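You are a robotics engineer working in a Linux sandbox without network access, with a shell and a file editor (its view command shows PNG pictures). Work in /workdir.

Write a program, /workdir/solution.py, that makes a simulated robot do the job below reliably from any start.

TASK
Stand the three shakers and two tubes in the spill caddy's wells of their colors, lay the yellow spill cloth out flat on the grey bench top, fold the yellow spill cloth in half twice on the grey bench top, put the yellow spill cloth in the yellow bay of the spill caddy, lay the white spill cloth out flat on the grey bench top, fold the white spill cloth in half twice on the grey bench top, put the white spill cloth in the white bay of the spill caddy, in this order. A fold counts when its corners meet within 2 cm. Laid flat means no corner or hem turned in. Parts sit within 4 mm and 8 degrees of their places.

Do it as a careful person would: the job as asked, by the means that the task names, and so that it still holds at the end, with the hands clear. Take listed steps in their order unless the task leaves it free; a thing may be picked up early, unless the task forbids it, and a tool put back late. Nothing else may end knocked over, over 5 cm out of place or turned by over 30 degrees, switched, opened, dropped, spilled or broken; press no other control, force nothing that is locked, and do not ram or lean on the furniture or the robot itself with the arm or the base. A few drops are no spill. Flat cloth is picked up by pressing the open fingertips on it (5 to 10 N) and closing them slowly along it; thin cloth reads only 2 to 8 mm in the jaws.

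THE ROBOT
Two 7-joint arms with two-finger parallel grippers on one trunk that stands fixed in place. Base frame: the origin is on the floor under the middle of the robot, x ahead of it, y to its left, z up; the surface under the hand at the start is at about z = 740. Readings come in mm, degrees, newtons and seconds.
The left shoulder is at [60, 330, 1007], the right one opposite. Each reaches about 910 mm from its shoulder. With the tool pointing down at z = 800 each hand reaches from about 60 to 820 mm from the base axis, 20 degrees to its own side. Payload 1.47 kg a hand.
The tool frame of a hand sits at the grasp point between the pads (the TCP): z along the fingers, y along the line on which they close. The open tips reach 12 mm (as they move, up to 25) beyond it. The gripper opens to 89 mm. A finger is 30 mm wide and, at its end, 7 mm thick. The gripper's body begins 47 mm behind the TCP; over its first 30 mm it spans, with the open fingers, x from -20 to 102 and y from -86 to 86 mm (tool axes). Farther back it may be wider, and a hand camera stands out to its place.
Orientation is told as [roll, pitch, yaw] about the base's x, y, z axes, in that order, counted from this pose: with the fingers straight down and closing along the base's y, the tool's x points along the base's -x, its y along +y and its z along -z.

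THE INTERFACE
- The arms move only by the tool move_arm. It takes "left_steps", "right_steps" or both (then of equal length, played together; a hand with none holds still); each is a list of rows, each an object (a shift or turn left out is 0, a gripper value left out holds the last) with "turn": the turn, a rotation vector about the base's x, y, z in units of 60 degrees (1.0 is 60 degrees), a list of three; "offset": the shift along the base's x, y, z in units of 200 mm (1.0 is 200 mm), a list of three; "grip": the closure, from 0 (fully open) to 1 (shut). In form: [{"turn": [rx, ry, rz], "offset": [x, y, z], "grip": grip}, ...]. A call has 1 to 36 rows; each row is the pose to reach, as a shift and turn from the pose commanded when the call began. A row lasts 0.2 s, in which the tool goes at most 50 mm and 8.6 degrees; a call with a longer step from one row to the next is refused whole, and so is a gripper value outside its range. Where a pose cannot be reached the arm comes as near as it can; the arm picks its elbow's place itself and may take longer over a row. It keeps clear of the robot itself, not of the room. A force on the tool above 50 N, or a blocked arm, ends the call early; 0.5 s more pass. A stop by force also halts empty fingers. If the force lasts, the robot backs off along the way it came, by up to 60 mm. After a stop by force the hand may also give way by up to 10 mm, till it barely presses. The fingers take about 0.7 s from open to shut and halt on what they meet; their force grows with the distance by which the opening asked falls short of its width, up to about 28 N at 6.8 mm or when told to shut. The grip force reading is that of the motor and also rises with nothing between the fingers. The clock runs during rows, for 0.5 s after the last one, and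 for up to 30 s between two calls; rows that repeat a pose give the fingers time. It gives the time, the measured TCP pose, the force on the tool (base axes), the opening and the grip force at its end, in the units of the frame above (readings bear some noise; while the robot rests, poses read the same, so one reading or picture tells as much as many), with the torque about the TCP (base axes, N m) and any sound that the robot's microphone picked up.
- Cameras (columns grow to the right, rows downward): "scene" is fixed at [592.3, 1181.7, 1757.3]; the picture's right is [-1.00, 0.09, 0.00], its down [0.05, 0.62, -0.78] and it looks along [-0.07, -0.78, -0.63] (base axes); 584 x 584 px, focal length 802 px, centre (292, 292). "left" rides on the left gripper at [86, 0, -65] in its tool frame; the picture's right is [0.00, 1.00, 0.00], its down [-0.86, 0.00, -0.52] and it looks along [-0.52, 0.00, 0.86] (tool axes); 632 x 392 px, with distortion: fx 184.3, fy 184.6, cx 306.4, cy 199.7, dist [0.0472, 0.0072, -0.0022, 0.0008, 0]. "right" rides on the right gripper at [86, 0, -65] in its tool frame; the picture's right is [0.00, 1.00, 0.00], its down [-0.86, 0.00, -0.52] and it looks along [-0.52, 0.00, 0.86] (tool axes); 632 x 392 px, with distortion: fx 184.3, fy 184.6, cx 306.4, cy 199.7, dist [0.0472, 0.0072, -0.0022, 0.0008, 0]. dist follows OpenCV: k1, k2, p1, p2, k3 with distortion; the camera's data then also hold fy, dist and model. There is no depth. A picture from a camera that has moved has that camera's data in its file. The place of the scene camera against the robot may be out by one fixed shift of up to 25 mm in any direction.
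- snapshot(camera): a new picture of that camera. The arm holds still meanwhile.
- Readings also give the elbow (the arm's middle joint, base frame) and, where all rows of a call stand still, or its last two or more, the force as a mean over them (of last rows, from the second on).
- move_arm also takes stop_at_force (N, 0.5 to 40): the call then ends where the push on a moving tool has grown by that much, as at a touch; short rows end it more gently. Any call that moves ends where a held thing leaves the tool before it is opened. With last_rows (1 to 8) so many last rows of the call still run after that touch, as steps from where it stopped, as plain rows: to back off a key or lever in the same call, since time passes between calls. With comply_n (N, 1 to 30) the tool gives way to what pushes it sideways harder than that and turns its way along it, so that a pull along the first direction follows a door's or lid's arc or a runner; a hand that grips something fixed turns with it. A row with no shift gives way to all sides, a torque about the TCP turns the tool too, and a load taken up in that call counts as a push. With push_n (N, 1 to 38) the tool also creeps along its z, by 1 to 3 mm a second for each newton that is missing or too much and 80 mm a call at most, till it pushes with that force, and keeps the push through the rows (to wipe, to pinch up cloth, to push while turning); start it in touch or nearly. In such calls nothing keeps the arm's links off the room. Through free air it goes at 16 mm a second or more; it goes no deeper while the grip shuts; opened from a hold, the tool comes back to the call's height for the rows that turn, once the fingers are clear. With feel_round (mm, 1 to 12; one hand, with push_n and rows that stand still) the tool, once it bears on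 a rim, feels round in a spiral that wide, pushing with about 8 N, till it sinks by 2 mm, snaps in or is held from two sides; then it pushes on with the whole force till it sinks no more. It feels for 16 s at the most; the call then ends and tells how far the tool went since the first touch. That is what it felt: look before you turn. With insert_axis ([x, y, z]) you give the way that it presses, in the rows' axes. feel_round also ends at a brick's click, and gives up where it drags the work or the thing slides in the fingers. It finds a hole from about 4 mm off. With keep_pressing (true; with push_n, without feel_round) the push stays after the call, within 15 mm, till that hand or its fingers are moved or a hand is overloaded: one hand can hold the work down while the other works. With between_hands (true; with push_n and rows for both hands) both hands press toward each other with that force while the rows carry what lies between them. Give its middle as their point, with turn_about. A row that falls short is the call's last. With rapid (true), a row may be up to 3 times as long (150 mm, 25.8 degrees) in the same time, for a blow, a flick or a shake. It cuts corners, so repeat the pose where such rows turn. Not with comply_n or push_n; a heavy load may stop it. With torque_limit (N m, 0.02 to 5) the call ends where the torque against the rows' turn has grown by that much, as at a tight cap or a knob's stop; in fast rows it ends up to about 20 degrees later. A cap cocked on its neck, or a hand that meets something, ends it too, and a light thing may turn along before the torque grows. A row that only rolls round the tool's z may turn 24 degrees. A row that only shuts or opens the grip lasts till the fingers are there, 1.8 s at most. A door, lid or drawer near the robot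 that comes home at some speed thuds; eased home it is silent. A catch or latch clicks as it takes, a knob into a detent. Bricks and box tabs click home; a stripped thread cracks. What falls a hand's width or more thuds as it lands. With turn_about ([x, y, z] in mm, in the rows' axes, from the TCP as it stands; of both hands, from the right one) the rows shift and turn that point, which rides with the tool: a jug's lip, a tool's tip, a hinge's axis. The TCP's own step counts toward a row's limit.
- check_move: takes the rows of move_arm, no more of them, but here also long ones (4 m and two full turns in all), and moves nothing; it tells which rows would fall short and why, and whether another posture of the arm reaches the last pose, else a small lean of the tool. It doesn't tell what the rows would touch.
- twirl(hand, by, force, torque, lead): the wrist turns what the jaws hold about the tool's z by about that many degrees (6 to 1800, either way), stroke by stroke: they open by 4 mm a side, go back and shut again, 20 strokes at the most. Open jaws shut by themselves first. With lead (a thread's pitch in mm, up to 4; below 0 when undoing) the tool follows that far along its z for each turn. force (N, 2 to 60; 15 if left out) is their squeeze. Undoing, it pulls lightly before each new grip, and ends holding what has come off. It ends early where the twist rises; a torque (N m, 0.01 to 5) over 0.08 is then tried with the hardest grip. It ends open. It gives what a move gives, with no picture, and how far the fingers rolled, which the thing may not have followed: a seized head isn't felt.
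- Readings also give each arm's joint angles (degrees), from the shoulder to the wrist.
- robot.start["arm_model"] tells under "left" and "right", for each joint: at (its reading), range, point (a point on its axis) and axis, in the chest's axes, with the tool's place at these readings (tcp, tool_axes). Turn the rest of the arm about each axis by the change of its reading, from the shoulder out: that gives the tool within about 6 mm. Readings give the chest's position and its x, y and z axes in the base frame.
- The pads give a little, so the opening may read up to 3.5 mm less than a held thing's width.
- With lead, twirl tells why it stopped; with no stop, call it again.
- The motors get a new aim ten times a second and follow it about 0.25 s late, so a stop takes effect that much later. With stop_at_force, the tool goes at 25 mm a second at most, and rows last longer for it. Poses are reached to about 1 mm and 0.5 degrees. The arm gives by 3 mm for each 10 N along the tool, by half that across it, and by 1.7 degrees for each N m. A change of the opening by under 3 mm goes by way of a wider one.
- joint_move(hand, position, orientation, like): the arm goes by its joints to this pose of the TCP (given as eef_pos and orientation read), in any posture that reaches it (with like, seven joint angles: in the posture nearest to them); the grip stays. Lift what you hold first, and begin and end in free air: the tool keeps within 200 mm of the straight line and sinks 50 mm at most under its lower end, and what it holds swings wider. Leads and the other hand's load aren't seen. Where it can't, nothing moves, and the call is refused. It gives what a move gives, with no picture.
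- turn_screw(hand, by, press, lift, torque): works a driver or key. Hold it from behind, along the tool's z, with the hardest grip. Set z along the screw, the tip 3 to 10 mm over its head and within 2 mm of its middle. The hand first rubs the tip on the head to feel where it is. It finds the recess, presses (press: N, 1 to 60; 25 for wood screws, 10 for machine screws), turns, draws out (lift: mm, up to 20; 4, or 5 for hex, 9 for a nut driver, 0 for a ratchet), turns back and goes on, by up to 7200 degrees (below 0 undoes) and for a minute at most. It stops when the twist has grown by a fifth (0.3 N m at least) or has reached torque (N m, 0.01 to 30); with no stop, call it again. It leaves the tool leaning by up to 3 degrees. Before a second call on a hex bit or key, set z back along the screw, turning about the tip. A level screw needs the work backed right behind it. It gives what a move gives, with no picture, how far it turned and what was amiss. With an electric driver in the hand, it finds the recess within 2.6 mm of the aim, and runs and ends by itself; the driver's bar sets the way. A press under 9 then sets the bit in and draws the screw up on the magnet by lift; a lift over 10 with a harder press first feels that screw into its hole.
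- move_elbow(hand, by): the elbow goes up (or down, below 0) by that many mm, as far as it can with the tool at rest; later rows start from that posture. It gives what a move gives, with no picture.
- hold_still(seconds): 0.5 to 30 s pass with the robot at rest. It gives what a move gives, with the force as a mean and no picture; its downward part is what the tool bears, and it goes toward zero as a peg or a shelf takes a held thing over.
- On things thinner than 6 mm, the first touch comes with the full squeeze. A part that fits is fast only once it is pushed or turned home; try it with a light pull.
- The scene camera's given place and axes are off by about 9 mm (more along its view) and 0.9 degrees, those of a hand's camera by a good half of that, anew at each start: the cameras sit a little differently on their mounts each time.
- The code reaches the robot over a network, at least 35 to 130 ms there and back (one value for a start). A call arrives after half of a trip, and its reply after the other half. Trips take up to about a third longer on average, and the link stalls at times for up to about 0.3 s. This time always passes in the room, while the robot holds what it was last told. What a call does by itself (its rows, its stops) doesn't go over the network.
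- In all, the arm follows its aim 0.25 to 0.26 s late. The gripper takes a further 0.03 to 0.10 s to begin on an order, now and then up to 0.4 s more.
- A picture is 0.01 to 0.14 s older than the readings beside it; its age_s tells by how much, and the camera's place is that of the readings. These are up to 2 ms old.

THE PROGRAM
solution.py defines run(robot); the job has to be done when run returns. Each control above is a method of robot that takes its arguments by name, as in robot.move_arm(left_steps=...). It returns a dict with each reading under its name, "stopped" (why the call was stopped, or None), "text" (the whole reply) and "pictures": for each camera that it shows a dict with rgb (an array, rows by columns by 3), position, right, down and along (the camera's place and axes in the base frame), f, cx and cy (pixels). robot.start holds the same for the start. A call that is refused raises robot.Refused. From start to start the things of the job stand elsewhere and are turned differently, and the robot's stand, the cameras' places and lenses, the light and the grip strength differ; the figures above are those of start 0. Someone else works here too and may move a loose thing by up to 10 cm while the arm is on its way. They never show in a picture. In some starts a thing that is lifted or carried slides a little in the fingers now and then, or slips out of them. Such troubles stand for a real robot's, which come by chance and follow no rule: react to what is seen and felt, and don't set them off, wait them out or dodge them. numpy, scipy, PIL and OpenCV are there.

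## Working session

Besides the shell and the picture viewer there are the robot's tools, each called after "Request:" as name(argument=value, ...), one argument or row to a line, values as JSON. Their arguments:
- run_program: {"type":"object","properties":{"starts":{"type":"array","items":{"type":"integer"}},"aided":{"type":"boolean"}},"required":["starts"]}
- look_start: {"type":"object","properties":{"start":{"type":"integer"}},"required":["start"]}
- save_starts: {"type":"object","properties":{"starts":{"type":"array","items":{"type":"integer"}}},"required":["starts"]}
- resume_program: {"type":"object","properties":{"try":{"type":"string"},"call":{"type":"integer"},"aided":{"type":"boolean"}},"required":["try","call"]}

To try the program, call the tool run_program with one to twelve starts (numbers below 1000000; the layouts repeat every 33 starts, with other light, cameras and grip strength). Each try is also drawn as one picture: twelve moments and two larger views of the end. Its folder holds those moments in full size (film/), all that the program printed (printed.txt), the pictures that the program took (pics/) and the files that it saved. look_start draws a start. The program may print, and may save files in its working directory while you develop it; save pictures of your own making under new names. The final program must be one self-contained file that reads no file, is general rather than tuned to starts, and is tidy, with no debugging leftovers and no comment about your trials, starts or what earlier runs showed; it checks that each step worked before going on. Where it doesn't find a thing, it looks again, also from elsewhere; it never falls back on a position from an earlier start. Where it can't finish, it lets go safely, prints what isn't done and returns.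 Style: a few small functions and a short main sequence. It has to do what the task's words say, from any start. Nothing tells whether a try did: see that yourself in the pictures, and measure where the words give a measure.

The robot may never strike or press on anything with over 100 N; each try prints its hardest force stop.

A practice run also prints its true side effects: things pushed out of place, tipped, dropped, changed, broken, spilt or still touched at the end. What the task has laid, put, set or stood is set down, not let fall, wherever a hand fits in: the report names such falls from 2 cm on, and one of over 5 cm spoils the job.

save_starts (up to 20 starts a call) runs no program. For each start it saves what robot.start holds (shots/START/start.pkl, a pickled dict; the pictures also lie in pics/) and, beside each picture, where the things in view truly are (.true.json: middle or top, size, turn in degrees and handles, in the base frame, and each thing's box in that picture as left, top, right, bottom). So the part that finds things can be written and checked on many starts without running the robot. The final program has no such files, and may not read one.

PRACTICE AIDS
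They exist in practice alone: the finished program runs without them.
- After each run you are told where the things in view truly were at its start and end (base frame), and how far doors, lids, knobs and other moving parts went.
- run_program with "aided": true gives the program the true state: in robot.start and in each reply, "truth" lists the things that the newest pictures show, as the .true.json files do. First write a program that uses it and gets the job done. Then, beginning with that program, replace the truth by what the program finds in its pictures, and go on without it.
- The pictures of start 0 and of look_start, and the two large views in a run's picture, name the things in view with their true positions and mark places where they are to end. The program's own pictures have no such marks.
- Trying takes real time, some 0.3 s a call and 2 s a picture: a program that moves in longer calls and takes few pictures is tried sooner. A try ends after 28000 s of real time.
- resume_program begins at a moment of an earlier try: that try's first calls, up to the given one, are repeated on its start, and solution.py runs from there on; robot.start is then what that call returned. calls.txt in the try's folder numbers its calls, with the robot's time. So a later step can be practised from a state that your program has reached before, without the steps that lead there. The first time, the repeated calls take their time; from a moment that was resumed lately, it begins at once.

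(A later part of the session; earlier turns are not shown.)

```bash
cd /workdir; cat dev/parts/70_cloth.py; cat dev/build.sh dev/dbg.py
```

```text
# ---------------------------------------------------------------- handling a cloth

LAYER = 2.2                 # thickness of one layer of cloth
PINCH = 50.0                # opening from which a pleat is pinched up
ABOVE = 880.0
OUT, HOME = np.array([1.0, 0.0]), np.array([-1.0, 0.0])


def tips_at(xy, height, turn, lean=(0.0, 0.0)):
    """The hand pose that has the middle between its fingertips at that height over the bench."""
    p = pose(xy, BENCH + 1 + height, turn, lean)
    p[:3] -= TIP * tool_axes(p)[:, 2]
    return p


def choose_zone(room, colour):
    """The middle of the free lane on the bench in which that cloth is laid out and folded."""
    xy = BENCH_GRID.xy[BENCH_GRID.xy[..., 0] < 680]
    right = max([room.low[1], *xy[beyond_caddy(room.caddy, xy) < 8][:, 1]])
    left = room.high[1] - (160 if colour == "yellow" else 20)
    y = (left + right) / 2 if left - right < 440 else np.clip(20, right + 220, left - 220)
    room.zone = np.array([room.low[0] + 200, y])


def holding(rig, hands):
    return all(rig.opening(hand) > 1.2 for hand in hands)


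def keeping_still(side, least=10):
    """The stance for which the finger on that side stays where it is while the jaws move."""
    return lambda opening: pose(-np.array(side) * max(opening, least) / 2, 0, 0)


def withdraw(rig, hands):
    """Draws open fingers back along the tool, then up."""
    clear = {hand: rig.aim[hand] - [*(45 * tool_axes(rig.aim[hand])[:, 2]), 0, 0, 0] for hand in hands}
    rig.move({hand: [p, pose(p, max(ABOVE + 40, p[2]), p[3])] for hand, p in clear.items()}, step=25)


def release(rig, hands, opening=PINCH, still=(0.0, 0.0)):
    """Lets go of the cloth, after lowering it if it still hangs from a hand."""
    aloft = [hand for hand in hands if holding(rig, [hand]) and rig.pose[hand][2] > BENCH + 85]
    if aloft:
        rig.move({hand: at_height(rig.aim[hand], ABOVE - 30) for hand in aloft}, step=25)
        rig.move({hand: at_height(rig.aim[hand], BENCH + 55) for hand in aloft}, step=12, stop_at_force=4)
    thickness = max(10, *(rig.opening(hand) for hand in hands))
    openings = [0, *np.linspace(thickness, opening, 6)[1:], opening] if any(still) else [opening]
    rig.fingers(hands, openings, keeping_still(still, thickness))
    withdraw(rig, hands)


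def hover(rig, grips, width=PINCH):
    if len(grips) == 1:
        (hand, p), = grips.items()
        way = [at_height(p, TRAVEL - 30)] * (gap(p, rig.aim[hand]) > 150) + [at_height(p, ABOVE)]
        travel(rig, hand, way, opening=width)
    else:
        rig.move({hand: [at_height(p, TRAVEL - 30), at_height(p, ABOVE)] for hand, p in grips.items()}, opening=width, settle=1)


def pinch(rig, grips, width=PINCH, force=7, still=(0.0, 0.0)):
    """Pinches up a pleat under each hovering hand; a hand that comes up empty tries again, wider and harder."""
    empty = dict(grips)
    for jaws, push in ((width, force), (width + 14, force + 3)):
        rig.move({hand: raised(p, 22) for hand, p in empty.items()}, step=25, settle=1, opening=jaws)
        rig.move(empty, step=6, stop_at_force=5)
        closing = np.linspace(jaws, 0, 9)[1:] if any(still) else [jaws / 2, 0]
        rig.fingers(list(empty), [jaws, jaws, jaws, *closing, 0], keeping_still(still), push_n=push)
        print("PINCH", jaws, push, [rig.opening(hand) for hand in grips])  #DEV
        empty = {hand: p for hand, p in grips.items() if not holding(rig, [hand])}
        if not empty:
            return True
        rig.move({hand: raised(rig.aim[hand], 24) for hand in empty})
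    release(rig, list(grips))
    return False


def trail(end, direction, profile):
    """Poses that come to `end` in that direction; the profile gives how far back and how much higher each is."""
    return [end + [*(-back * direction), up, 0, 0, 0] for back, up in profile]


def laying_way(end, direction, hang, run):
    """Poses that brush cloth hanging that far below the fingers over the bench, and trail it to `end`."""
    return trail(end, direction, [(run, hang + 22), (run - 15, hang - 12), (hang + 10, hang - 28), (30, 16), (0, 0)])


def easiest_grip(room, spots):
    """The handiest way to pinch at one of the (rating, spot, turn) given, as (hand, pose); or None."""
    options, obstacles = [], room.obstacles(None)
    for (rating, spot, turn), hand, flip, lean in itertools.product(spots, HANDS, (0, 180), (0, 15, 30)):
        p = tips_at(spot, LAYER + lean / 5, wrist_turn(hand, spot, turn + flip), lean * towards(bearing(hand, spot)))
        home = pose(room.zone, 900, p[3])
        reach = way_slack(hand, [p, at_height(p, TRAVEL - 30), home])
        if reach > 3 and room.inside(spot) > 30 and room.clearance(p, PINCH, obstacles) > 5:
            options.append((rating + lean / 20 - min(reach, 60) / 200, hand, p))
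    return min(options, key=lambda option: option[0])[1:] if options else None


def slide_in(rig, room, outline):
    """Draws the cloth over the bench to the middle of the lane, by the rim that faces it."""
    way = room.zone + [20, 0] - outline.centre
    rim = next(d for d in range(0, 400, 2) if outline.depth(outline.centre + d * unit(way)) < 0)
    grip = easiest_grip(room, [(back / 30, outline.centre + (rim - back) * unit(way), heading(way) + 90) for back in (32, 60)])
    if grip is None:
        raise Trouble("the cloth is out of reach")
    hand, p = grip
    hover(rig, {hand: p})
    if pinch(rig, {hand: p}):
        end = tips_at(p[:2] + way, 8, p[3])
        rig.move({hand: [raised(p, 10), raised(end, 4), end]}, step=30)
        release(rig, [hand], still=-unit(way))


def drag_out(rig, room, outline, corners):
    """Lifts the cloth by its best corner till it hangs free, and draws it out along the lane."""
    spots = []
    for corner in corners:
        inward = unit(corner.back + corner.ahead)
        spot = corner.place + inward * np.clip(27 / math.tan(math.radians(min(corner.angle, 120) / 2)) + 9, 32, 55)
        spots.append((doubt(corner) + room.chance.random() / 2, spot, heading(inward)))
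    grip = easiest_grip(room, spots or [(0, outline.centre, 0)])
    if grip is None:
        raise Trouble("no corner of the cloth is within reach")
    hand, p = grip
    hover(rig, {hand: p})
    if not pinch(rig, {hand: p}):
        return
    x, y = room.low[0] + 85, room.zone[1]
    turn = wrist_turn(hand, room.zone, 90 * SIDE[hand])
    lift = [at_height(p, 860), at_height(p, 950), pose((x + 290, y), 1090, turn, (20, 0))]
    if rig.move({hand: lift}, step=35, settle=3):
        rig.move({hand: [pose((x + 300, y), 1070, turn, (20, 0)), pose((x + 40, y), 810, turn), tips_at((x, y), 8, turn)]}, step=28)
    release(rig, [hand])


def doubt(corner):
    """Near zero for what looks like a free corner of the cloth; pointed tips mostly hide one."""
    return min(corner.flaw, 1.4 if corner.angle < 75 else 2.2)


def end_grip(outline, corner, side, chord, turning):
    """The spot nearest to a corner where both fingers, closing across the rim, stand on cloth; and the rim's way."""
    rim = side if side @ chord > 0.6 and corner.flaw < 1.5 else chord
    inward = turning * perp(rim)
    for along, deep in sorted(itertools.product(range(20, 84, 5), range(29, 60, 5)), key=lambda step: step[0] + 1.5 * step[1]):
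        spot = corner.place + along * rim + deep * inward
        if all(outline.depth(spot + u * rim + v * inward) > 0 for u in (-8, 8) for v in (-25, 27)):
            return spot, heading(-rim)
    return None


def hem_way(room, turns, width, direction):
    """The ways of both hands that lay a hanging sheet down along the lane."""
    end = room.low[0] + (105 if direction[0] < 0 else 365)
    ways = {hand: laying_way(tips_at((end, room.zone[1] + SIDE[hand] * width / 2), 7, turns[hand]), direction, 216, 290)
            for hand in HANDS}
    for way in ways.values():
        way[0][4] = way[1][4] = 8.0 * (direction[0] < 0)
    return ways


def swing_round(grips, ends):
    """Ways of both hands up from their grips and on to those poses, in which the line between them turns evenly."""
    first, last = (np.array([at_height(grips[hand], 900) for hand in HANDS]), np.array([ends[hand] for hand in HANDS]))
    before, after = (pair[0, :2] - pair[1, :2] for pair in (first, last))
    ways = {hand: [] for hand in HANDS}
    for share in np.linspace(0, 1, 5):
        pair = first + share * (last - first)
        half = towards(heading(before) + share * wrap(heading(after) - heading(before))) * np.interp(share, (0, 1), (gap(*first), gap(*last))) / 2
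        for hand, p in zip(HANDS, pair):
            ways[hand].append(pose(pair[:, :2].mean(axis=0) + SIDE[hand] * half, *p[2:4], p[4:]))
    return ways


def edge_grips(room, outline, first, second):
    """Poses for both hands on the rim between two corners, their turns and the direction for laying it; or None.

    The sheet is laid toward the strip of cloth outside the grips, which would otherwise end up turned over.
    """
    chord = unit(second.place - first.place)
    ends = [end_grip(outline, first, first.ahead, chord, 1), end_grip(outline, second, second.back, -chord, -1)]
    if None in ends:
        return None
    width, obstacles = gap(ends[0][0], ends[1][0]), room.obstacles(None)
    for flips in ((0, 0), (180, 0), (0, 180)):
        splay = np.clip((135 + sum(flips) / 3.6 - width) / 3, 0, 20)
        for order, direction in sorted(((ends, HOME), (ends[::-1], OUT)), key=lambda way: way[0][1][0][1] - way[0][0][0][1] + 30 * way[1][0]):
            line = unit(order[0][0] - order[1][0])
            swing = wrap(90 - heading(line))
            grips, turns = {}, {}
            for hand, (spot, outward), flip in zip(HANDS, order, flips):
                grips[hand] = tips_at(spot, LAYER + splay / 5, wrist_turn(hand, spot, outward + flip), -splay * SIDE[hand] * line)
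                turns[hand] = grips[hand][3] + swing + wrap(90 * SIDE[hand] + flip - grips[hand][3] - swing)
            ways = hem_way(room, turns, max(width, 170), direction)
            lifts = swing_round(grips, {hand: way[0] - [0, 0, 0, 0, 0, SIDE[hand] * splay] for hand, way in ways.items()})
            if abs(swing) < 120 and splay < 20 and all(
                    way_slack(hand, [at_height(grips[hand], TRAVEL - 30), grips[hand], *lifts[hand], *ways[hand]]) > 0
                    and room.clearance(grips[hand], PINCH, obstacles) > 5 for hand in HANDS) and all(
                    hand_distance(left, PINCH, hand_points(right, PINCH)) > 4 for left, right in zip(*lifts.values())):
                return grips, turns, direction
    return None


def find_hem(room, outline, facing):
    """A plan for lifting the cloth by the two corners that most likely end one hem, or None.

    `facing` is the side on which a hem is known to lie, or zero.
    """
    rated = []
    for first, second in itertools.permutations(outline.corners, 2):
        length = gap(first.place, second.place)
        outside = (first.place - outline.between(first, second)) @ perp(unit(second.place - first.place))
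        if 150 < length < 285 and outside.max() < 45:
            odd = doubt(first) + doubt(second) + abs(length - SHEET + 5) / 35 + (outside.max() - outside.min()) / 25
            rated.append((odd + 4 * facing @ perp(unit(second.place - first.place)) + room.chance.random() / 2, first, second))
    plans = (edge_grips(room, outline, first, second) for _, first, second in sorted(rated, key=lambda pair: pair[0]))
    return next((plan for plan in plans if plan is not None), None)


def lay_out(rig, room, grips, turns, direction):
    """Lifts the cloth by one hem with both hands, draws the hem taut and lays the sheet down."""
    hover(rig, grips)
    if not pinch(rig, grips, force=6):
        return
    start = hem_way(room, turns, gap(*grips.values()), direction)
    for hand, way in start.items():
        way[0][5] = -SIDE[hand] * np.linalg.norm(grips[hand][4:])
    if rig.move(swing_round(grips, {hand: way[0] for hand, way in start.items()}), step=30, settle=3):
        rig.move({hand: way[0] for hand, way in hem_way(room, turns, SHEET - 20, direction).items()}, step=2.5, stop_at_force=1.5)
        width = gap(*rig.aim.values()) - 12
        print("taut", gap(*grips.values()), width, rig.force(LEFT), rig.force(RIGHT), direction, grips)  #DEV
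        rig.move(hem_way(room, turns, width, direction), step=25)
    release(rig, HANDS, still=-direction)


def is_flat(outline, least_side):
    _, _, length, width = outline.box()
    square = len(outline.corners) == 4 and all(corner.flaw < 1.5 and corner.angle < 106 for corner in outline.corners)
    return square and width > SHEET - 12 and outline.area > max(0.95 * length * width, least_side ** 2)


def flatten(rig, room, colour, facing=np.zeros(2)):
    """Lays the cloth out by its hems till it is flat; where that does not help, draws it out by one corner."""
    areas = []
    for attempt in range(14):
        outline = see_cloth(rig, room, colour)
        if is_flat(outline, SHEET - 9.5 - 0.6 * sum(area > 0.88 * SHEET ** 2 for area in areas)):
            return outline
        areas.append(outline.area)
        stuck = len(areas) > 3 and areas[-1] < min(1.08 * max(areas[-4:-1]), 0.75 * SHEET ** 2)
        plan = None if stuck else find_hem(room, outline, facing * (attempt == 0))
        if gap(outline.centre, room.zone) > 160:
            P["tag"] = "slide"  #DEV
            slide_in(rig, room, outline)
        elif plan is None:
            P["tag"] = "drag"  #DEV
            drag_out(rig, room, outline, outline.corners)
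            areas.clear()
        else:
            P["tag"] = "lay"  #DEV
            lay_out(rig, room, *plan)
        room.cloths[colour] = room.zone + [30, 0]
    raise Trouble(f"the {colour} cloth does not lie flat")


#!/bin/sh
cd /workdir; cat dev/parts/*.py > dev/sol.py
"""wraps the robot for logging; redirects prints to log.txt"""
import sys,os,time,json,traceback,numpy as np
class Spy:
    def __init__(s,robot):
        s.r=robot; s.Refused=robot.Refused; s.start=robot.start; s.n=0; s.t=0; s.t0=time.time(); s.truth={}; s.quiet=False; s.stop=1e12
        s.keep(robot.start)
        s.out=sys.stdout; sys.stdout=open('log.txt','w',buffering=1)
    def keep(s,r):
        for t in r.get('truth',[]): s.truth[t['name']]=t
    def __getattr__(s,name):
        def call(**kw):
            if time.time()>s.stop: raise KeyError('time is up')
            r=getattr(s.r,name)(**kw); s.n+=1; s.keep(r); s.t=r.get('t',s.t)
            if name=='snapshot': print(f'   #{s.n} snap',(sorted(__import__('glob').glob('pics/*.png')) or [kw['camera']])[-1]); return r
            hs=[h for h in ('left','right') if h+'_steps' in kw or kw.get('hand')==h]
            o={k:v for k,v in kw.items() if not k.endswith('_steps')}
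            if 't' in r:
                print(f"   #{s.n} t={r['t']} rt={time.time()-s.t0:.0f}",name if name!='move_arm' else '',o or '',*[f"{h[0].upper()}{len(kw.get(h+'_steps',[]))} {r[h+'_eef_pos']} {r[h+'_orientation']} F{r[h+'_contact_force']} w{r[h+'_opening']} g{r[h+'_grip_force']} J{[round(j) for j in r[h+'_joint angles']]} E{[round(j) for j in r[h+'_elbow']]}" for h in hs])
            for l in r['text'].split('\n'):
                if not l.startswith(('t:','left_','right_','chest','left joints','right joints')): print('   TEXT',l[:260])
            return r
        return call
def start_no(): return int(os.getcwd().split('start')[-1])
```

```bash
cd /workdir; sh dev/build.sh; cp -r dev/parts dev/parts_021; df -h /workdir | tail -1; du -sh runs
```

```text
/dev/vda        252G  2.3G   79G   3% /
569M	runs
```

Request:
run_program(
  starts=[160,161,162,163,164,165,166,167,168,169,170,171],
)

```text
start 160: the program ran to its end; ended at 1962 s after 841 calls; force stops 1, the hardest at 50 N; side effects: spill cloth yellow is still touched; picture: runs/021_start160/film.png
truly, at the start (base frame, mm): spill caddy middle [628.0, -209.0, 756.0], turned 97.0 degrees; orange acid neutralizer shaker middle [481.0, 122.0, 787.0], turned 15.0 degrees; blue base neutralizer shaker middle [580.0, 99.0, 787.0], turned -103.0 degrees; purple absorbent shaker middle [742.0, 66.0, 787.0], turned -162.0 degrees; black waste bag tube middle [592.0, 249.0, 780.0], turned 46.0 degrees; green test strip tube middle [679.0, 137.0, 780.0], turned -180.0 degrees; yellow spill cloth middle [725.0, 347.0, 759.0]; grey bench top top [599.0, -98.0, 740.0], turned -90.0 degrees; yellow bay of the spill caddy top [721.0, -227.0, 744.0], turned 97.0 degrees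; white spill cloth middle [576.0, 438.0, 758.0]; white bay of the spill caddy top [543.0, -251.0, 744.0], turned 97.0 degrees
truly, at the end (base frame, mm): spill caddy middle [628.0, -209.0, 756.0], turned 98.0 degrees; orange acid neutralizer shaker middle [758.0, -100.0, 791.0], turned -14.0 degrees; blue base neutralizer shaker middle [681.0, -110.0, 791.0], turned -108.0 degrees; purple absorbent shaker middle [603.0, -120.0, 791.0], turned -171.0 degrees; black waste bag tube middle [535.0, -130.0, 784.0], turned 19.0 degrees; green test strip tube middle [471.0, -138.0, 784.0], turned -177.0 degrees; yellow spill cloth middle [431.0, 142.0, 749.0]; grey bench top top [599.0, -98.0, 740.0], turned -90.0 degrees; white spill cloth middle [576.0, 438.0, 758.0]; folded teal scrub top middle [428.0, 688.0, 769.0], turned -89.0 degrees

start 161: the program ran to its end; ended at 1876 s after 811 calls; force stops 0; side effects: spill cloth yellow is still touched; picture: runs/021_start161/film.png
truly, at the start (base frame, mm): spill caddy middle [405.0, -348.0, 756.0], turned 9.0 degrees; orange acid neutralizer shaker middle [628.0, 8.0, 787.0], turned -58.0 degrees; blue base neutralizer shaker middle [608.0, -88.0, 787.0], turned -43.0 degrees; purple absorbent shaker middle [749.0, -105.0, 787.0], turned 142.0 degrees; black waste bag tube middle [396.0, -66.0, 780.0], turned -146.0 degrees; green test strip tube middle [512.0, -64.0, 780.0], turned -110.0 degrees; yellow spill cloth middle [726.0, 347.0, 759.0]; grey bench top top [599.0, -98.0, 740.0], turned -90.0 degrees; yellow bay of the spill caddy top [389.0, -442.0, 744.0], turned 9.0 degrees; white spill cloth middle [576.0, 438.0, 758.0]; white bay of the spill caddy top [361.0, -264.0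, 744.0], turned 9.0 degrees
truly, at the end (base frame, mm): spill caddy middle [403.0, -349.0, 756.0], turned 9.0 degrees; blue base neutralizer shaker middle [504.0, -398.0, 791.0], turned -90.0 degrees; purple absorbent shaker middle [492.0, -321.0, 791.0], turned 65.0 degrees; black waste bag tube middle [481.0, -252.0, 784.0], turned -174.0 degrees; green test strip tube middle [470.0, -191.0, 784.0], turned -166.0 degrees; yellow spill cloth middle [609.0, 73.0, 897.0]; yellow bay of the spill caddy top [388.0, -442.0, 744.0], turned 9.0 degrees; white spill cloth middle [576.0, 438.0, 758.0]; white bay of the spill caddy top [359.0, -265.0, 744.0], turned 9.0 degrees

start 162: the program ran to its end; ended at 1913 s after 832 calls; force stops 0; side effects: spill cloth yellow is still touched; picture: runs/021_start162/film.png
truly, at the start (base frame, mm): spill caddy middle [475.0, -381.0, 756.0], turned 96.0 degrees; orange acid neutralizer shaker middle [731.0, -53.0, 787.0], turned -179.0 degrees; blue base neutralizer shaker middle [577.0, -29.0, 787.0], turned 4.0 degrees; purple absorbent shaker middle [490.0, 31.0, 787.0], turned 4.0 degrees; black waste bag tube middle [573.0, -175.0, 780.0], turned 62.0 degrees; green test strip tube middle [517.0, -112.0, 780.0], turned -130.0 degrees; yellow spill cloth middle [725.0, 247.0, 759.0]; grey bench top top [599.0, -198.0, 740.0], turned -90.0 degrees; yellow bay of the spill caddy top [568.0, -401.0, 744.0], turned 96.0 degrees; white spill cloth middle [523.0, 331.0, 759.0]; white bay of the spill caddy top [389.0, -421.0, 744.0], turned 96.0 degrees
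truly, at the end (base frame, mm): spill caddy middle [475.0, -381.0, 756.0], turned 96.0 degrees; orange acid neutralizer shaker middle [608.0, -274.0, 791.0], turned 164.0 degrees; blue base neutralizer shaker middle [530.0, -283.0, 791.0], turned -21.0 degrees; purple absorbent shaker middle [452.0, -291.0, 791.0], turned -2.0 degrees; black waste bag tube middle [383.0, -300.0, 784.0], turned 50.0 degrees; green test strip tube middle [320.0, -306.0, 784.0], turned -44.0 degrees; yellow spill cloth middle [324.0, 51.0, 753.0]; grey bench top top [599.0, -198.0, 740.0], turned -90.0 degrees; white spill cloth middle [523.0, 331.0, 759.0]

start 163: the program ran to its end; ended at 1496 s after 663 calls; force stops 0; side effects: none; picture: runs/021_start163/film.png
truly, at the start (base frame, mm): spill caddy middle [475.0, -371.0, 756.0], turned 113.0 degrees; orange acid neutralizer shaker middle [499.0, 83.0, 787.0], turned 36.0 degrees; blue base neutralizer shaker middle [733.0, -83.0, 787.0], turned -102.0 degrees; purple absorbent shaker middle [607.0, 28.0, 787.0], turned 69.0 degrees; black waste bag tube middle [533.0, -27.0, 780.0], turned 26.0 degrees; green test strip tube middle [651.0, -84.0, 780.0], turned 156.0 degrees; yellow spill cloth middle [725.0, 247.0, 759.0]; grey bench top top [599.0, -198.0, 740.0], turned -90.0 degrees; yellow bay of the spill caddy top [570.0, -363.0, 744.0], turned 113.0 degrees; white spill cloth middle [576.0, 338.0, 758.0]; white bay of the spill caddy top [404.0, -434.0, 744.0], turned 113.0 degrees
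truly, at the end (base frame, mm): spill caddy middle [466.0, -371.0, 756.0], turned 113.0 degrees; orange acid neutralizer shaker middle [563.0, -231.0, 791.0], turned 18.0 degrees; blue base neutralizer shaker middle [490.0, -261.0, 791.0], turned -113.0 degrees; purple absorbent shaker middle [418.0, -291.0, 791.0], turned 41.0 degrees; black waste bag tube middle [355.0, -318.0, 784.0], turned 130.0 degrees; green test strip tube middle [295.0, -342.0, 784.0], turned 130.0 degrees; yellow spill cloth middle [330.0, 20.0, 750.0]; grey bench top top [599.0, -198.0, 740.0], turned -90.0 degrees; yellow bay of the spill caddy top [560.0, -364.0, 744.0], turned 113.0 degrees; white spill cloth middle [576.0, 338.0, 758.0]; white bay of the spill caddy top [394.0, -434.0, 744.0], turned 113.0 degrees

start 164: the program ran to its end; ended at 1894 s after 820 calls; force stops 0; side effects: spill cloth yellow is still touched; picture: runs/021_start164/film.png
truly, at the start (base frame, mm): spill caddy middle [448.0, -481.0, 756.0], turned -69.0 degrees; orange acid neutralizer shaker middle [422.0, -132.0, 787.0], turned -160.0 degrees; blue base neutralizer shaker middle [611.0, -149.0, 787.0], turned -161.0 degrees; purple absorbent shaker middle [744.0, -192.0, 787.0], turned -74.0 degrees; black waste bag tube middle [565.0, -226.0, 780.0], turned 159.0 degrees; green test strip tube middle [622.0, -61.0, 780.0], turned 66.0 degrees; yellow spill cloth middle [726.0, 197.0, 759.0]; grey bench top top [599.0, -248.0, 740.0], turned -90.0 degrees; yellow bay of the spill caddy top [353.0, -486.0, 744.0], turned -69.0 degrees; white spill cloth middle [576.0, 288.0, 758.0]; white bay of the spill caddy top [521.0, -421.0, 744.0], turned -69.0 degrees
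truly, at the end (base frame, mm): spill caddy middle [448.0, -481.0, 756.0], turned -69.0 degrees; orange acid neutralizer shaker middle [346.0, -618.0, 791.0], turned 126.0 degrees; blue base neutralizer shaker middle [418.0, -591.0, 791.0], turned 161.0 degrees; purple absorbent shaker middle [492.0, -563.0, 791.0], turned -84.0 degrees; black waste bag tube middle [557.0, -538.0, 784.0], turned -145.0 degrees; green test strip tube middle [616.0, -515.0, 784.0], turned 23.0 degrees; yellow spill cloth middle [490.0, -20.0, 746.0]; grey bench top top [599.0, -248.0, 740.0], turned -90.0 degrees; white spill cloth middle [576.0, 288.0, 758.0]; white bay of the spill caddy top [521.0, -421.0, 744.0], turned -69.0 degrees; folded teal scrub top middle [428.0, 538.0, 769.0], turned -89.0 degrees

start 165: the program ran to its end; ended at 1970 s after 833 calls; force stops 0; side effects: spill cloth yellow is still touched; picture: runs/021_start165/film.png
truly, at the start (base frame, mm): spill caddy middle [436.0, -390.0, 756.0], turned 107.0 degrees; orange acid neutralizer shaker middle [503.0, -135.0, 787.0], turned -74.0 degrees; blue base neutralizer shaker middle [532.0, -62.0, 787.0], turned 178.0 degrees; purple absorbent shaker middle [808.0, 47.0, 787.0], turned 160.0 degrees; black waste bag tube middle [732.0, 16.0, 780.0], turned -96.0 degrees; green test strip tube middle [744.0, 136.0, 780.0], turned 138.0 degrees; yellow spill cloth middle [726.0, 347.0, 759.0]; grey bench top top [599.0, -98.0, 740.0], turned -90.0 degrees; yellow bay of the spill caddy top [531.0, -392.0, 744.0], turned 107.0 degrees; white spill cloth middle [512.0, 419.0, 760.0]; white bay of the spill caddy top [358.0, -444.0, 744.0], turned 107.0 degrees
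truly, at the end (base frame, mm): spill caddy middle [436.0, -387.0, 756.0], turned 106.0 degrees; orange acid neutralizer shaker middle [550.0, -260.0, 791.0], turned -105.0 degrees; blue base neutralizer shaker middle [474.0, -281.0, 791.0], turned 154.0 degrees; purple absorbent shaker middle [400.0, -302.0, 791.0], turned 168.0 degrees; black waste bag tube middle [333.0, -321.0, 784.0], turned -34.0 degrees; green test strip tube middle [272.0, -339.0, 784.0], turned -155.0 degrees; yellow spill cloth middle [486.0, 89.0, 753.0]; grey bench top top [599.0, -98.0, 740.0], turned -90.0 degrees; yellow bay of the spill caddy top [531.0, -392.0, 744.0], turned 106.0 degrees; white spill cloth middle [512.0, 419.0, 760.0]; white bay of the spill caddy top [358.0, -441.0, 744.0], turned 106.0 degrees

start 166: the program ran to its end; ended at 933 s after 387 calls; force stops 0; side effects: none; picture: runs/021_start166/film.png
truly, at the start (base frame, mm): spill caddy middle [487.0, -545.0, 756.0], turned 67.0 degrees; orange acid neutralizer shaker middle [589.0, -301.0, 787.0], turned -82.0 degrees; blue base neutralizer shaker middle [688.0, -77.0, 787.0], turned -118.0 degrees; purple absorbent shaker middle [495.0, -252.0, 787.0], turned 179.0 degrees; black waste bag tube middle [407.0, -109.0, 780.0], turned -158.0 degrees; green test strip tube middle [774.0, -21.0, 780.0], turned -148.0 degrees; yellow spill cloth middle [726.0, 147.0, 759.0]; grey bench top top [599.0, -298.0, 740.0], turned -90.0 degrees; yellow bay of the spill caddy top [558.0, -607.0, 744.0], turned 67.0 degrees; white spill cloth middle [576.0, 238.0, 758.0]; white bay of the spill caddy top [392.0, -538.0, 744.0], turned 67.0 degrees
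truly, at the end (base frame, mm): spill caddy middle [487.0, -545.0, 756.0], turned 67.0 degrees; orange acid neutralizer shaker middle [655.0, -515.0, 791.0], turned -101.0 degrees; blue base neutralizer shaker middle [582.0, -485.0, 791.0], turned -157.0 degrees; purple absorbent shaker middle [510.0, -455.0, 791.0], turned 153.0 degrees; black waste bag tube middle [445.0, -428.0, 784.0], turned 155.0 degrees; green test strip tube middle [387.0, -404.0, 784.0], turned 131.0 degrees; yellow spill cloth middle [375.0, -77.0, 744.0]; grey bench top top [599.0, -298.0, 740.0], turned -90.0 degrees; white spill cloth middle [576.0, 238.0, 758.0]; white bay of the spill caddy top [392.0, -538.0, 744.0], turned 67.0 degrees

start 167: the program ran to its end; ended at 2033 s after 868 calls; force stops 0; side effects: none; picture: runs/021_start167/film.png
truly, at the start (base frame, mm): spill caddy middle [508.0, -347.0, 756.0], turned -49.0 degrees; orange acid neutralizer shaker middle [395.0, -3.0, 787.0], turned -101.0 degrees; blue base neutralizer shaker middle [499.0, 132.0, 787.0], turned 1.0 degrees; purple absorbent shaker middle [615.0, 80.0, 787.0], turned 109.0 degrees; black waste bag tube middle [552.0, -68.0, 780.0], turned 107.0 degrees; green test strip tube middle [854.0, -36.0, 780.0], turned 169.0 degrees; yellow spill cloth middle [725.0, 347.0, 759.0]; grey bench top top [599.0, -98.0, 740.0], turned -90.0 degrees; yellow bay of the spill caddy top [420.0, -383.0, 744.0], turned -49.0 degrees; white spill cloth middle [517.0, 435.0, 761.0]; white bay of the spill caddy top [556.0, -265.0, 744.0], turned -49.0 degrees; folded teal scrub top middle [428.0, 688.0, 769.0], turned -89.0 degrees
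truly, at the end (base frame, mm): spill caddy middle [507.0, -346.0, 756.0], turned -49.0 degrees; orange acid neutralizer shaker middle [458.0, -511.0, 791.0], turned -169.0 degrees; blue base neutralizer shaker middle [517.0, -459.0, 791.0], turned -31.0 degrees; purple absorbent shaker middle [576.0, -408.0, 791.0], turned 94.0 degrees; black waste bag tube middle [629.0, -362.0, 784.0], turned 91.0 degrees; green test strip tube middle [677.0, -320.0, 784.0], turned 75.0 degrees; yellow spill cloth middle [324.0, 104.0, 749.0]; grey bench top top [599.0, -98.0, 740.0], turned -90.0 degrees; yellow bay of the spill caddy top [420.0, -383.0, 744.0], turned -49.0 degrees; white spill cloth middle [517.0, 435.0, 761.0]; white bay of the spill caddy top [555.0, -265.0, 744.0], turned -49.0 degrees; folded teal scrub top middle [428.0, 688.0, 769.0], turned -89.0 degrees; folded teal scrub top middle [435.0, 691.0, 749.0], turned -91.0 degrees

start 168: the program ran to its end; ended at 1311 s after 591 calls; force stops 0; side effects: none; picture: runs/021_start168/film.png
truly, at the start (base frame, mm): spill caddy middle [517.0, -452.0, 756.0], turned -42.0 degrees; orange acid neutralizer shaker middle [651.0, 125.0, 787.0], turned 1.0 degrees; blue base neutralizer shaker middle [773.0, -21.0, 787.0], turned -67.0 degrees; purple absorbent shaker middle [532.0, -134.0, 787.0], turned -137.0 degrees; black waste bag tube middle [698.0, -86.0, 780.0], turned 168.0 degrees; green test strip tube middle [637.0, 1.0, 780.0], turned -33.0 degrees; yellow spill cloth middle [725.0, 247.0, 759.0]; grey bench top top [599.0, -198.0, 740.0], turned -90.0 degrees; yellow bay of the spill caddy top [434.0, -498.0, 744.0], turned -42.0 degrees; white spill cloth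 middle [576.0, 338.0, 758.0]; white bay of the spill caddy top [556.0, -365.0, 744.0], turned -42.0 degrees
truly, at the end (base frame, mm): spill caddy middle [515.0, -452.0, 756.0], turned -42.0 degrees; orange acid neutralizer shaker middle [486.0, -620.0, 791.0], turned -70.0 degrees; blue base neutralizer shaker middle [538.0, -563.0, 791.0], turned -42.0 degrees; purple absorbent shaker middle [591.0, -504.0, 791.0], turned -177.0 degrees; black waste bag tube middle [638.0, -453.0, 784.0], turned -103.0 degrees; green test strip tube middle [681.0, -405.0, 784.0], turned 35.0 degrees; yellow spill cloth middle [356.0, 30.0, 748.0]; grey bench top top [599.0, -198.0, 740.0], turned -90.0 degrees; yellow bay of the spill caddy top [433.0, -498.0, 744.0], turned -42.0 degrees; white spill cloth middle [576.0, 338.0, 758.0]; white bay of the spill caddy top [554.0, -365.0, 744.0], turned -42.0 degrees

start 169: the program ran to its end; ended at 1913 s after 791 calls; force stops 0; side effects: none; picture: runs/021_start169/film.png
truly, at the start (base frame, mm): spill caddy middle [653.0, -389.0, 756.0], turned -117.0 degrees; orange acid neutralizer shaker middle [685.0, 158.0, 787.0], turned 5.0 degrees; blue base neutralizer shaker middle [450.0, -45.0, 787.0], turned 22.0 degrees; purple absorbent shaker middle [773.0, 19.0, 787.0], turned -150.0 degrees; black waste bag tube middle [602.0, 104.0, 780.0], turned 6.0 degrees; green test strip tube middle [621.0, -121.0, 780.0], turned -99.0 degrees; yellow spill cloth middle [776.0, 297.0, 759.0]; grey bench top top [649.0, -148.0, 740.0], turned -90.0 degrees; yellow bay of the spill caddy top [587.0, -321.0, 744.0], turned -117.0 degrees; white spill cloth middle [574.0, 363.0, 759.0]; white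 bay of the spill caddy top [747.0, -403.0, 744.0], turned -117.0 degrees
truly, at the end (base frame, mm): spill caddy middle [653.0, -389.0, 756.0], turned -117.0 degrees; orange acid neutralizer shaker middle [483.0, -405.0, 791.0], turned -43.0 degrees; blue base neutralizer shaker middle [552.0, -440.0, 791.0], turned -26.0 degrees; purple absorbent shaker middle [622.0, -475.0, 791.0], turned 156.0 degrees; black waste bag tube middle [684.0, -507.0, 784.0], turned -45.0 degrees; green test strip tube middle [741.0, -537.0, 784.0], turned -135.0 degrees; yellow spill cloth middle [438.0, 28.0, 744.0]; grey bench top top [649.0, -148.0, 740.0], turned -90.0 degrees; yellow bay of the spill caddy top [587.0, -321.0, 744.0], turned -117.0 degrees; white spill cloth middle [575.0, 363.0, 759.0]; white bay of the spill caddy top [747.0, -403.0, 744.0], turned -117.0 degrees; folded teal scrub top middle [479.0, 638.0, 769.0], turned -89.0 degrees; folded teal scrub top middle [486.0, 641.0, 749.0], turned -91.0 degrees

start 170: the program ran to its end; ended at 1440 s after 633 calls; force stops 0; side effects: none; picture: runs/021_start170/film.png
truly, at the start (base frame, mm): spill caddy middle [585.0, -320.0, 756.0], turned 82.0 degrees; orange acid neutralizer shaker middle [615.0, 159.0, 787.0], turned 157.0 degrees; blue base neutralizer shaker middle [678.0, -100.0, 787.0], turned -34.0 degrees; purple absorbent shaker middle [626.0, 256.0, 787.0], turned -139.0 degrees; black waste bag tube middle [755.0, 1.0, 780.0], turned 16.0 degrees; green test strip tube middle [588.0, -23.0, 780.0], turned 173.0 degrees; yellow spill cloth middle [726.0, 347.0, 759.0]; grey bench top top [599.0, -98.0, 740.0], turned -90.0 degrees; yellow bay of the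 spill caddy top [670.0, -363.0, 744.0], turned 82.0 degrees; white spill cloth middle [576.0, 438.0, 758.0]; white bay of the spill caddy top [491.0, -337.0, 744.0], turned 82.0 degrees
truly, at the end (base frame, mm): spill caddy middle [585.0, -320.0, 756.0], turned 82.0 degrees; orange acid neutralizer shaker middle [740.0, -250.0, 791.0], turned 122.0 degrees; blue base neutralizer shaker middle [662.0, -238.0, 791.0], turned -46.0 degrees; purple absorbent shaker middle [586.0, -227.0, 791.0], turned -175.0 degrees; black waste bag tube middle [516.0, -217.0, 784.0], turned 5.0 degrees; green test strip tube middle [452.0, -209.0, 784.0], turned 100.0 degrees; yellow spill cloth middle [506.0, 78.0, 747.0]; grey bench top top [599.0, -98.0, 740.0], turned -90.0 degrees; white spill cloth middle [576.0, 438.0, 758.0]

start 171: the program ran to its end; ended at 2057 s after 903 calls; force stops 0; side effects: spill cloth yellow is still touched; picture: runs/021_start171/film.png
truly, at the start (base frame, mm): spill caddy middle [492.0, -534.0, 756.0], turned -22.0 degrees; orange acid neutralizer shaker middle [662.0, -101.0, 787.0], turned 173.0 degrees; blue base neutralizer shaker middle [630.0, -272.0, 787.0], turned -66.0 degrees; purple absorbent shaker middle [669.0, 65.0, 787.0], turned 121.0 degrees; black waste bag tube middle [705.0, -175.0, 780.0], turned 133.0 degrees; green test strip tube middle [689.0, -229.0, 780.0], turned -93.0 degrees; yellow spill cloth middle [776.0, 147.0, 759.0]; grey bench top top [649.0, -298.0, 740.0], turned -90.0 degrees; yellow bay of the spill caddy top [431.0, -607.0, 744.0], turned -22.0 degrees; white spill cloth middle [626.0, 238.0, 758.0]; white bay of the spill caddy top [497.0, -439.0, 744.0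], turned -22.0 degrees
truly, at the end (base frame, mm): spill caddy middle [492.0, -534.0, 756.0], turned -22.0 degrees; orange acid neutralizer shaker middle [524.0, -701.0, 791.0], turned 114.0 degrees; blue base neutralizer shaker middle [552.0, -629.0, 791.0], turned -103.0 degrees; purple absorbent shaker middle [581.0, -556.0, 791.0], turned 5.0 degrees; black waste bag tube middle [607.0, -492.0, 784.0], turned 147.0 degrees; green test strip tube middle [630.0, -432.0, 784.0], turned 8.0 degrees; yellow spill cloth middle [312.0, -74.0, 961.0]; grey bench top top [649.0, -298.0, 740.0], turned -90.0 degrees; yellow bay of the spill caddy top [430.0, -606.0, 744.0], turned -22.0 degrees; white spill cloth middle [626.0, 238.0, 758.0]; white bay of the spill caddy top [497.0, -439.0, 744.0], turned -22.0 degrees
```

```bash
cd /workdir; for d in runs/021_*; do echo "== $d"; grep -E "^(STRIP|PACK|BADFOLD1|RIM|Trouble|sol.Trouble|KeyError)" $d/log.txt | cut -c1-130 | awk '/^RIM/{r=$4; next} /^STRIP/{s=$3" len "$4" "$5" ledge "$7" "$8; next} /^PACK/{$1="";$3=""; print s" rim "r" |"$0; next} {print}'; done
```

```text
== runs/021_start160
14 len 257 129 ledge 6 2 rim 7.6 | 4  k14 s52 l1 a22 o6 size 215 130 lag -18 -18 moved [25. 5.] 14:183.6
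20 len 263 129 ledge 17 3 rim 9.2 | 11  k20 s50 o17 size 141 133 lag 21 7 moved [29. 9.] 14:165.5
8 len 255 130 ledge 6 1 rim 8.3 | 18  k8 s46 a15 o6 size 131 133 lag 13 13 moved [27. 4.] 14:8.1 22:8.1
14 len 265 127 ledge 19 2 rim 7.6 | 25  k14 s52 l1 o19 size 192 135 lag 5 21 moved [41. 3.] 14:3.3 22:4.6
20 len 256 130 ledge 10 3 rim 8.6 | 32  k20 s52 l1 a22 o10 size 160 127 lag 46 4 moved [65. 0.]
KeyError: 'time is up'
== runs/021_start161
20 len 260 130 ledge 11 3 rim 7.0 | 4  k20 s52 l1 a22 o11 size 140 130 lag 21 13 moved [24. 6.] 14:3.9 22:9.5
8 len 256 130 ledge 9 3 rim 8.8 | 11  k8 s50 o9 size 136 128 lag 19 11 moved [33. 2.] 14:5.9 22:8.4
14 len 263 128 ledge 16 2 rim 7.4 | 18  k14 s46 a15 o16 size 141 135 lag 23 28 moved [30. 10.]
KeyError: 'time is up'
== runs/021_start162
8 len 259 128 ledge 10 3 rim 13.2 | 4  k8 s50 o10 size 135 128 lag 18 13 moved [31. 1.] 14:5.9 22:8.4
14 len 262 131 ledge 16 1 rim 8.2 | 11  k14 s46 a15 o16 size 138 136 lag 30 11 moved [25. 10.]
20 len 261 129 ledge 13 2 rim 8.5 | 18  k20 s52 l1 o13 size 140 128 lag 36 9 moved [21. 7.]
8 len 257 128 ledge 7 2 rim 6.5 | 25  k8 s52 l1 a22 o7 size 138 127 lag 26 7 moved [19. 5.] 14:7.2 22:11.5
KeyError: 'time is up'
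== runs/021_start163
14 len 259 129 ledge 12 3 rim 10.0 | 4  k14 s50 o12 size 132 127 lag 10 12 moved [30. 2.] 14:8.1 22:11.4
20 len 263 127 ledge 17 3 rim 9.0 | 11  k20 s46 a15 o17 size 137 131 lag 26 7 moved [27. 8.] 14:5.7 22:8.7
sol.Trouble: the yellow cloth does not lie flat
== runs/021_start164
20 len 263 128 ledge 15 1 rim 8.8 | 4  k20 s50 o15 size 141 129 lag 38 9 moved [24. 7.]
8 len 258 128 ledge 9 2 rim 14.5 | 11  k8 s46 a15 o9 size 135 128 lag 21 6 moved [36. 2.] 14:6.3 22:8.7
14 len 257 127 ledge 46 -8 rim 6.6 | 18  k14 s52 l1 o22 size 136 133 lag 33 7 moved [38. 8.]
KeyError: 'time is up'
== runs/021_start165
8 len 253 132 ledge 4 3 rim 14.8 | 4  k8 s46 a15 o4 l0 size 133 129 lag 22 9 moved [24. 2.] 14:7.8 22:9.4
14 len 261 130 ledge 13 3 rim 8.0 | 11  k14 s52 l1 o13 size 186 147 lag 8 19 moved [22. 0.] 14:4.2 22:6.9
20 len 273 130 ledge 30 -9 rim 7.2 | 18  k20 s52 l1 a22 o22 size 138 132 lag 23 22 moved [33. 11.]
8 len 255 130 ledge 7 3 rim 9.0 | 25  k8 s50 o7 size 135 128 lag 21 6 moved [30. 2.] 14:7.2 22:8.6
KeyError: 'time is up'
== runs/021_start166
14 len 257 129 ledge 7 3 rim 9.0 | 4  k14 s46 a15 o7 size 135 129 lag 18 10 moved [36. 1.] 14:7.9 22:10.0
sol.Trouble: the yellow cloth does not lie flat
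== runs/021_start167
20 len 262 129 ledge 16 2 rim 8.5 | 4  k20 s46 a15 o16 size 139 130 lag 22 10 moved [11. 6.] 14:5.4 22:7.7
8 len 256 128 ledge 10 3 rim 7.8 | 11  k8 s52 l1 o10 size 135 129 lag 28 7 moved [18. 5.] 14:7.4 22:9.4
14 len 261 130 ledge 14 3 rim 10.3 | 18  k14 s52 l1 a22 o14 size 215 143 lag 17 10 moved [37. 4.] 14:4.4 22:7.0
20 len 262 129 ledge 15 1 rim 13.4 | 25  k20 s50 o15 size 138 129 lag 35 6 moved [21. 7.]
8 len 256 129 ledge 9 2 rim 8.0 | 32  k8 s46 a15 o9 size 135 127 lag 13 9 moved [30. 3.] 14:9.1
KeyError: 'time is up'
== runs/021_start168
8 len 254 128 ledge 3 2 rim 14.6 | 4  k8 s52 l0 o3 size 134 129 lag 34 7 moved [27. 3.]
sol.Trouble: the yellow cloth does not lie flat
== runs/021_start169
14 len 270 129 ledge 27 21 rim 7.0 | 4  k14 s52 l1 o22 size 154 129 lag 44 -5 moved [ 59. -14.]
20 len 268 128 ledge 27 4 rim 3.7 | 11  k20 s52 l1 a22 o22 size 191 150 lag 12 4 moved [14. -1.] 14:5.4 22:6.9
8 len 265 139 ledge 3 -0 rim 8.5 | 18  k8 s50 o3 l0 size 133 148 lag 10 12 moved [22. 8.] 14:3.8 22:4.8
14 len 256 130 ledge 7 3 rim 7.8 | 25  k14 s46 a15 o7 size 136 129 lag 15 11 moved [34. 2.] 14:7.2 22:9.3
BADFOLD1
KeyError: 'time is up'
== runs/021_start170
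20 len 262 131 ledge 14 1 rim 7.3 | 4  k20 s52 l1 o14 size 139 128 lag 28 18 moved [13. 11.]
8 len 252 137 ledge 4 3 rim 15.8 | 11  k8 s52 l0 a22 o4 size 132 141 lag 28 21 moved [36. 2.]
14 len 261 130 ledge 13 1 rim 7.9 | 18  k14 s50 o13 size 140 127 lag 36 6 moved [23. 4.]
sol.Trouble: the yellow cloth does not lie flat
== runs/021_start171
8 len 255 129 ledge 4 3 rim 28.1 | 4  k8 s52 l0 a22 o4 size 249 130 lag 4 4 moved [ 3. -0.] 14:4.6 22:6.0
14 len 260 130 ledge 11 2 rim 8.4 | 11  k14 s50 o11 size 134 128 lag 13 12 moved [33. 3.] 14:8.1 22:11.2
20 len 261 128 ledge 16 2 rim 25.1 | 18  k20 s46 a15 o16 size 253 129 lag 2 3 moved [ 4. -3.] 14:4.2 22:5.9
8 len 255 131 ledge 5 1 rim 28.8 | 25  k8 s52 l0 o5 size 251 132 lag 3 3 moved [1. 1.] 14:4.5 22:6.0
14 len 257 130 ledge 9 1 rim 7.7 | 32  k14 s52 l1 a22 o9 size 138 132 lag 41 1 moved [33. 5.]
20 len 262 128 ledge 15 1 rim 27.5 | 39  k20 s50 o15 size 259 128 lag 2 3 moved [33. -2.] 14:4.2 22:5.8
KeyError: 'time is up'
```

```bash
cd /workdir; cat dev/packs.py; python3 dev/packs.py 021 's50|s46' 1.3 0 12
```

```text
"""packs.py run regex scale [first count]: top | hem side | end side for matching PACK lines"""
import sys,glob,re,cv2,numpy as np
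run,pat,scale=sys.argv[1],sys.argv[2],float(sys.argv[3]); rows=[]
for f in sorted(glob.glob(f'/workdir/runs/{run}_start*/log.txt')):
    d=f[:-8]; s=d.split('start')[-1]
    for l in open(f):
        if l.startswith('PACK') and re.search(pat,s+' '+l):
            i=int(l.split()[1]); ims=[cv2.imread(glob.glob(f'{d}/s_{k:02d}_*')[0]) for k in (i,i+1,i+2)]
            e=ims[2][:,-200:]; r=np.hstack([ims[0][:100],ims[1],np.pad(e,((0,0),(0,200-e.shape[1]),(0,0)))]); cv2.putText(r,s+' '+' '.join(re.findall(r'\d+:[-\d.]+',l)),(450,11),0,.4,(0,0,200),1); rows.append(np.pad(r,((0,2),(0,6),(0,0))))
a=int(sys.argv[4]) if len(sys.argv)>4 else 0; rows=rows[a:a+int(sys.argv[5])] if len(sys.argv)>5 else rows; print(len(rows))
if len(rows)%2: rows.append(0*rows[0])
im=np.vstack([np.hstack(rows[i:i+2]) for i in range(0,len(rows),2)]); cv2.imwrite('/workdir/dev/view/a.png',cv2.resize(im,None,fx=scale,fy=scale,interpolation=cv2.INTER_CUBIC))
12
```

View /workdir/dev/view/a.png

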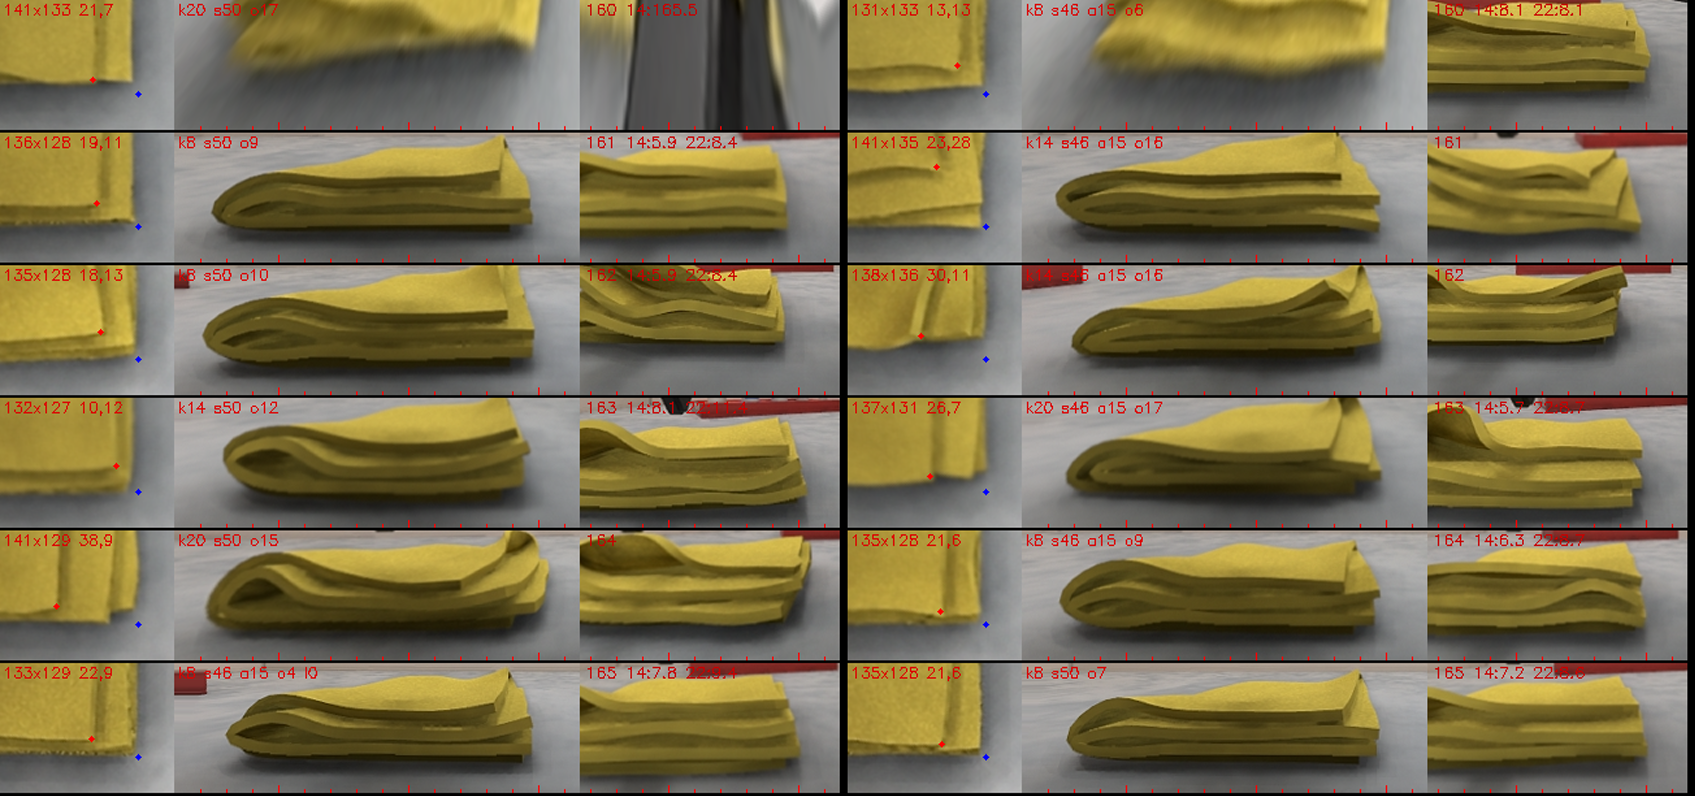

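```bash
cd /workdir; python3 dev/packs.py 021 's50|s46' 1.3 12 14
```

```text
10
```

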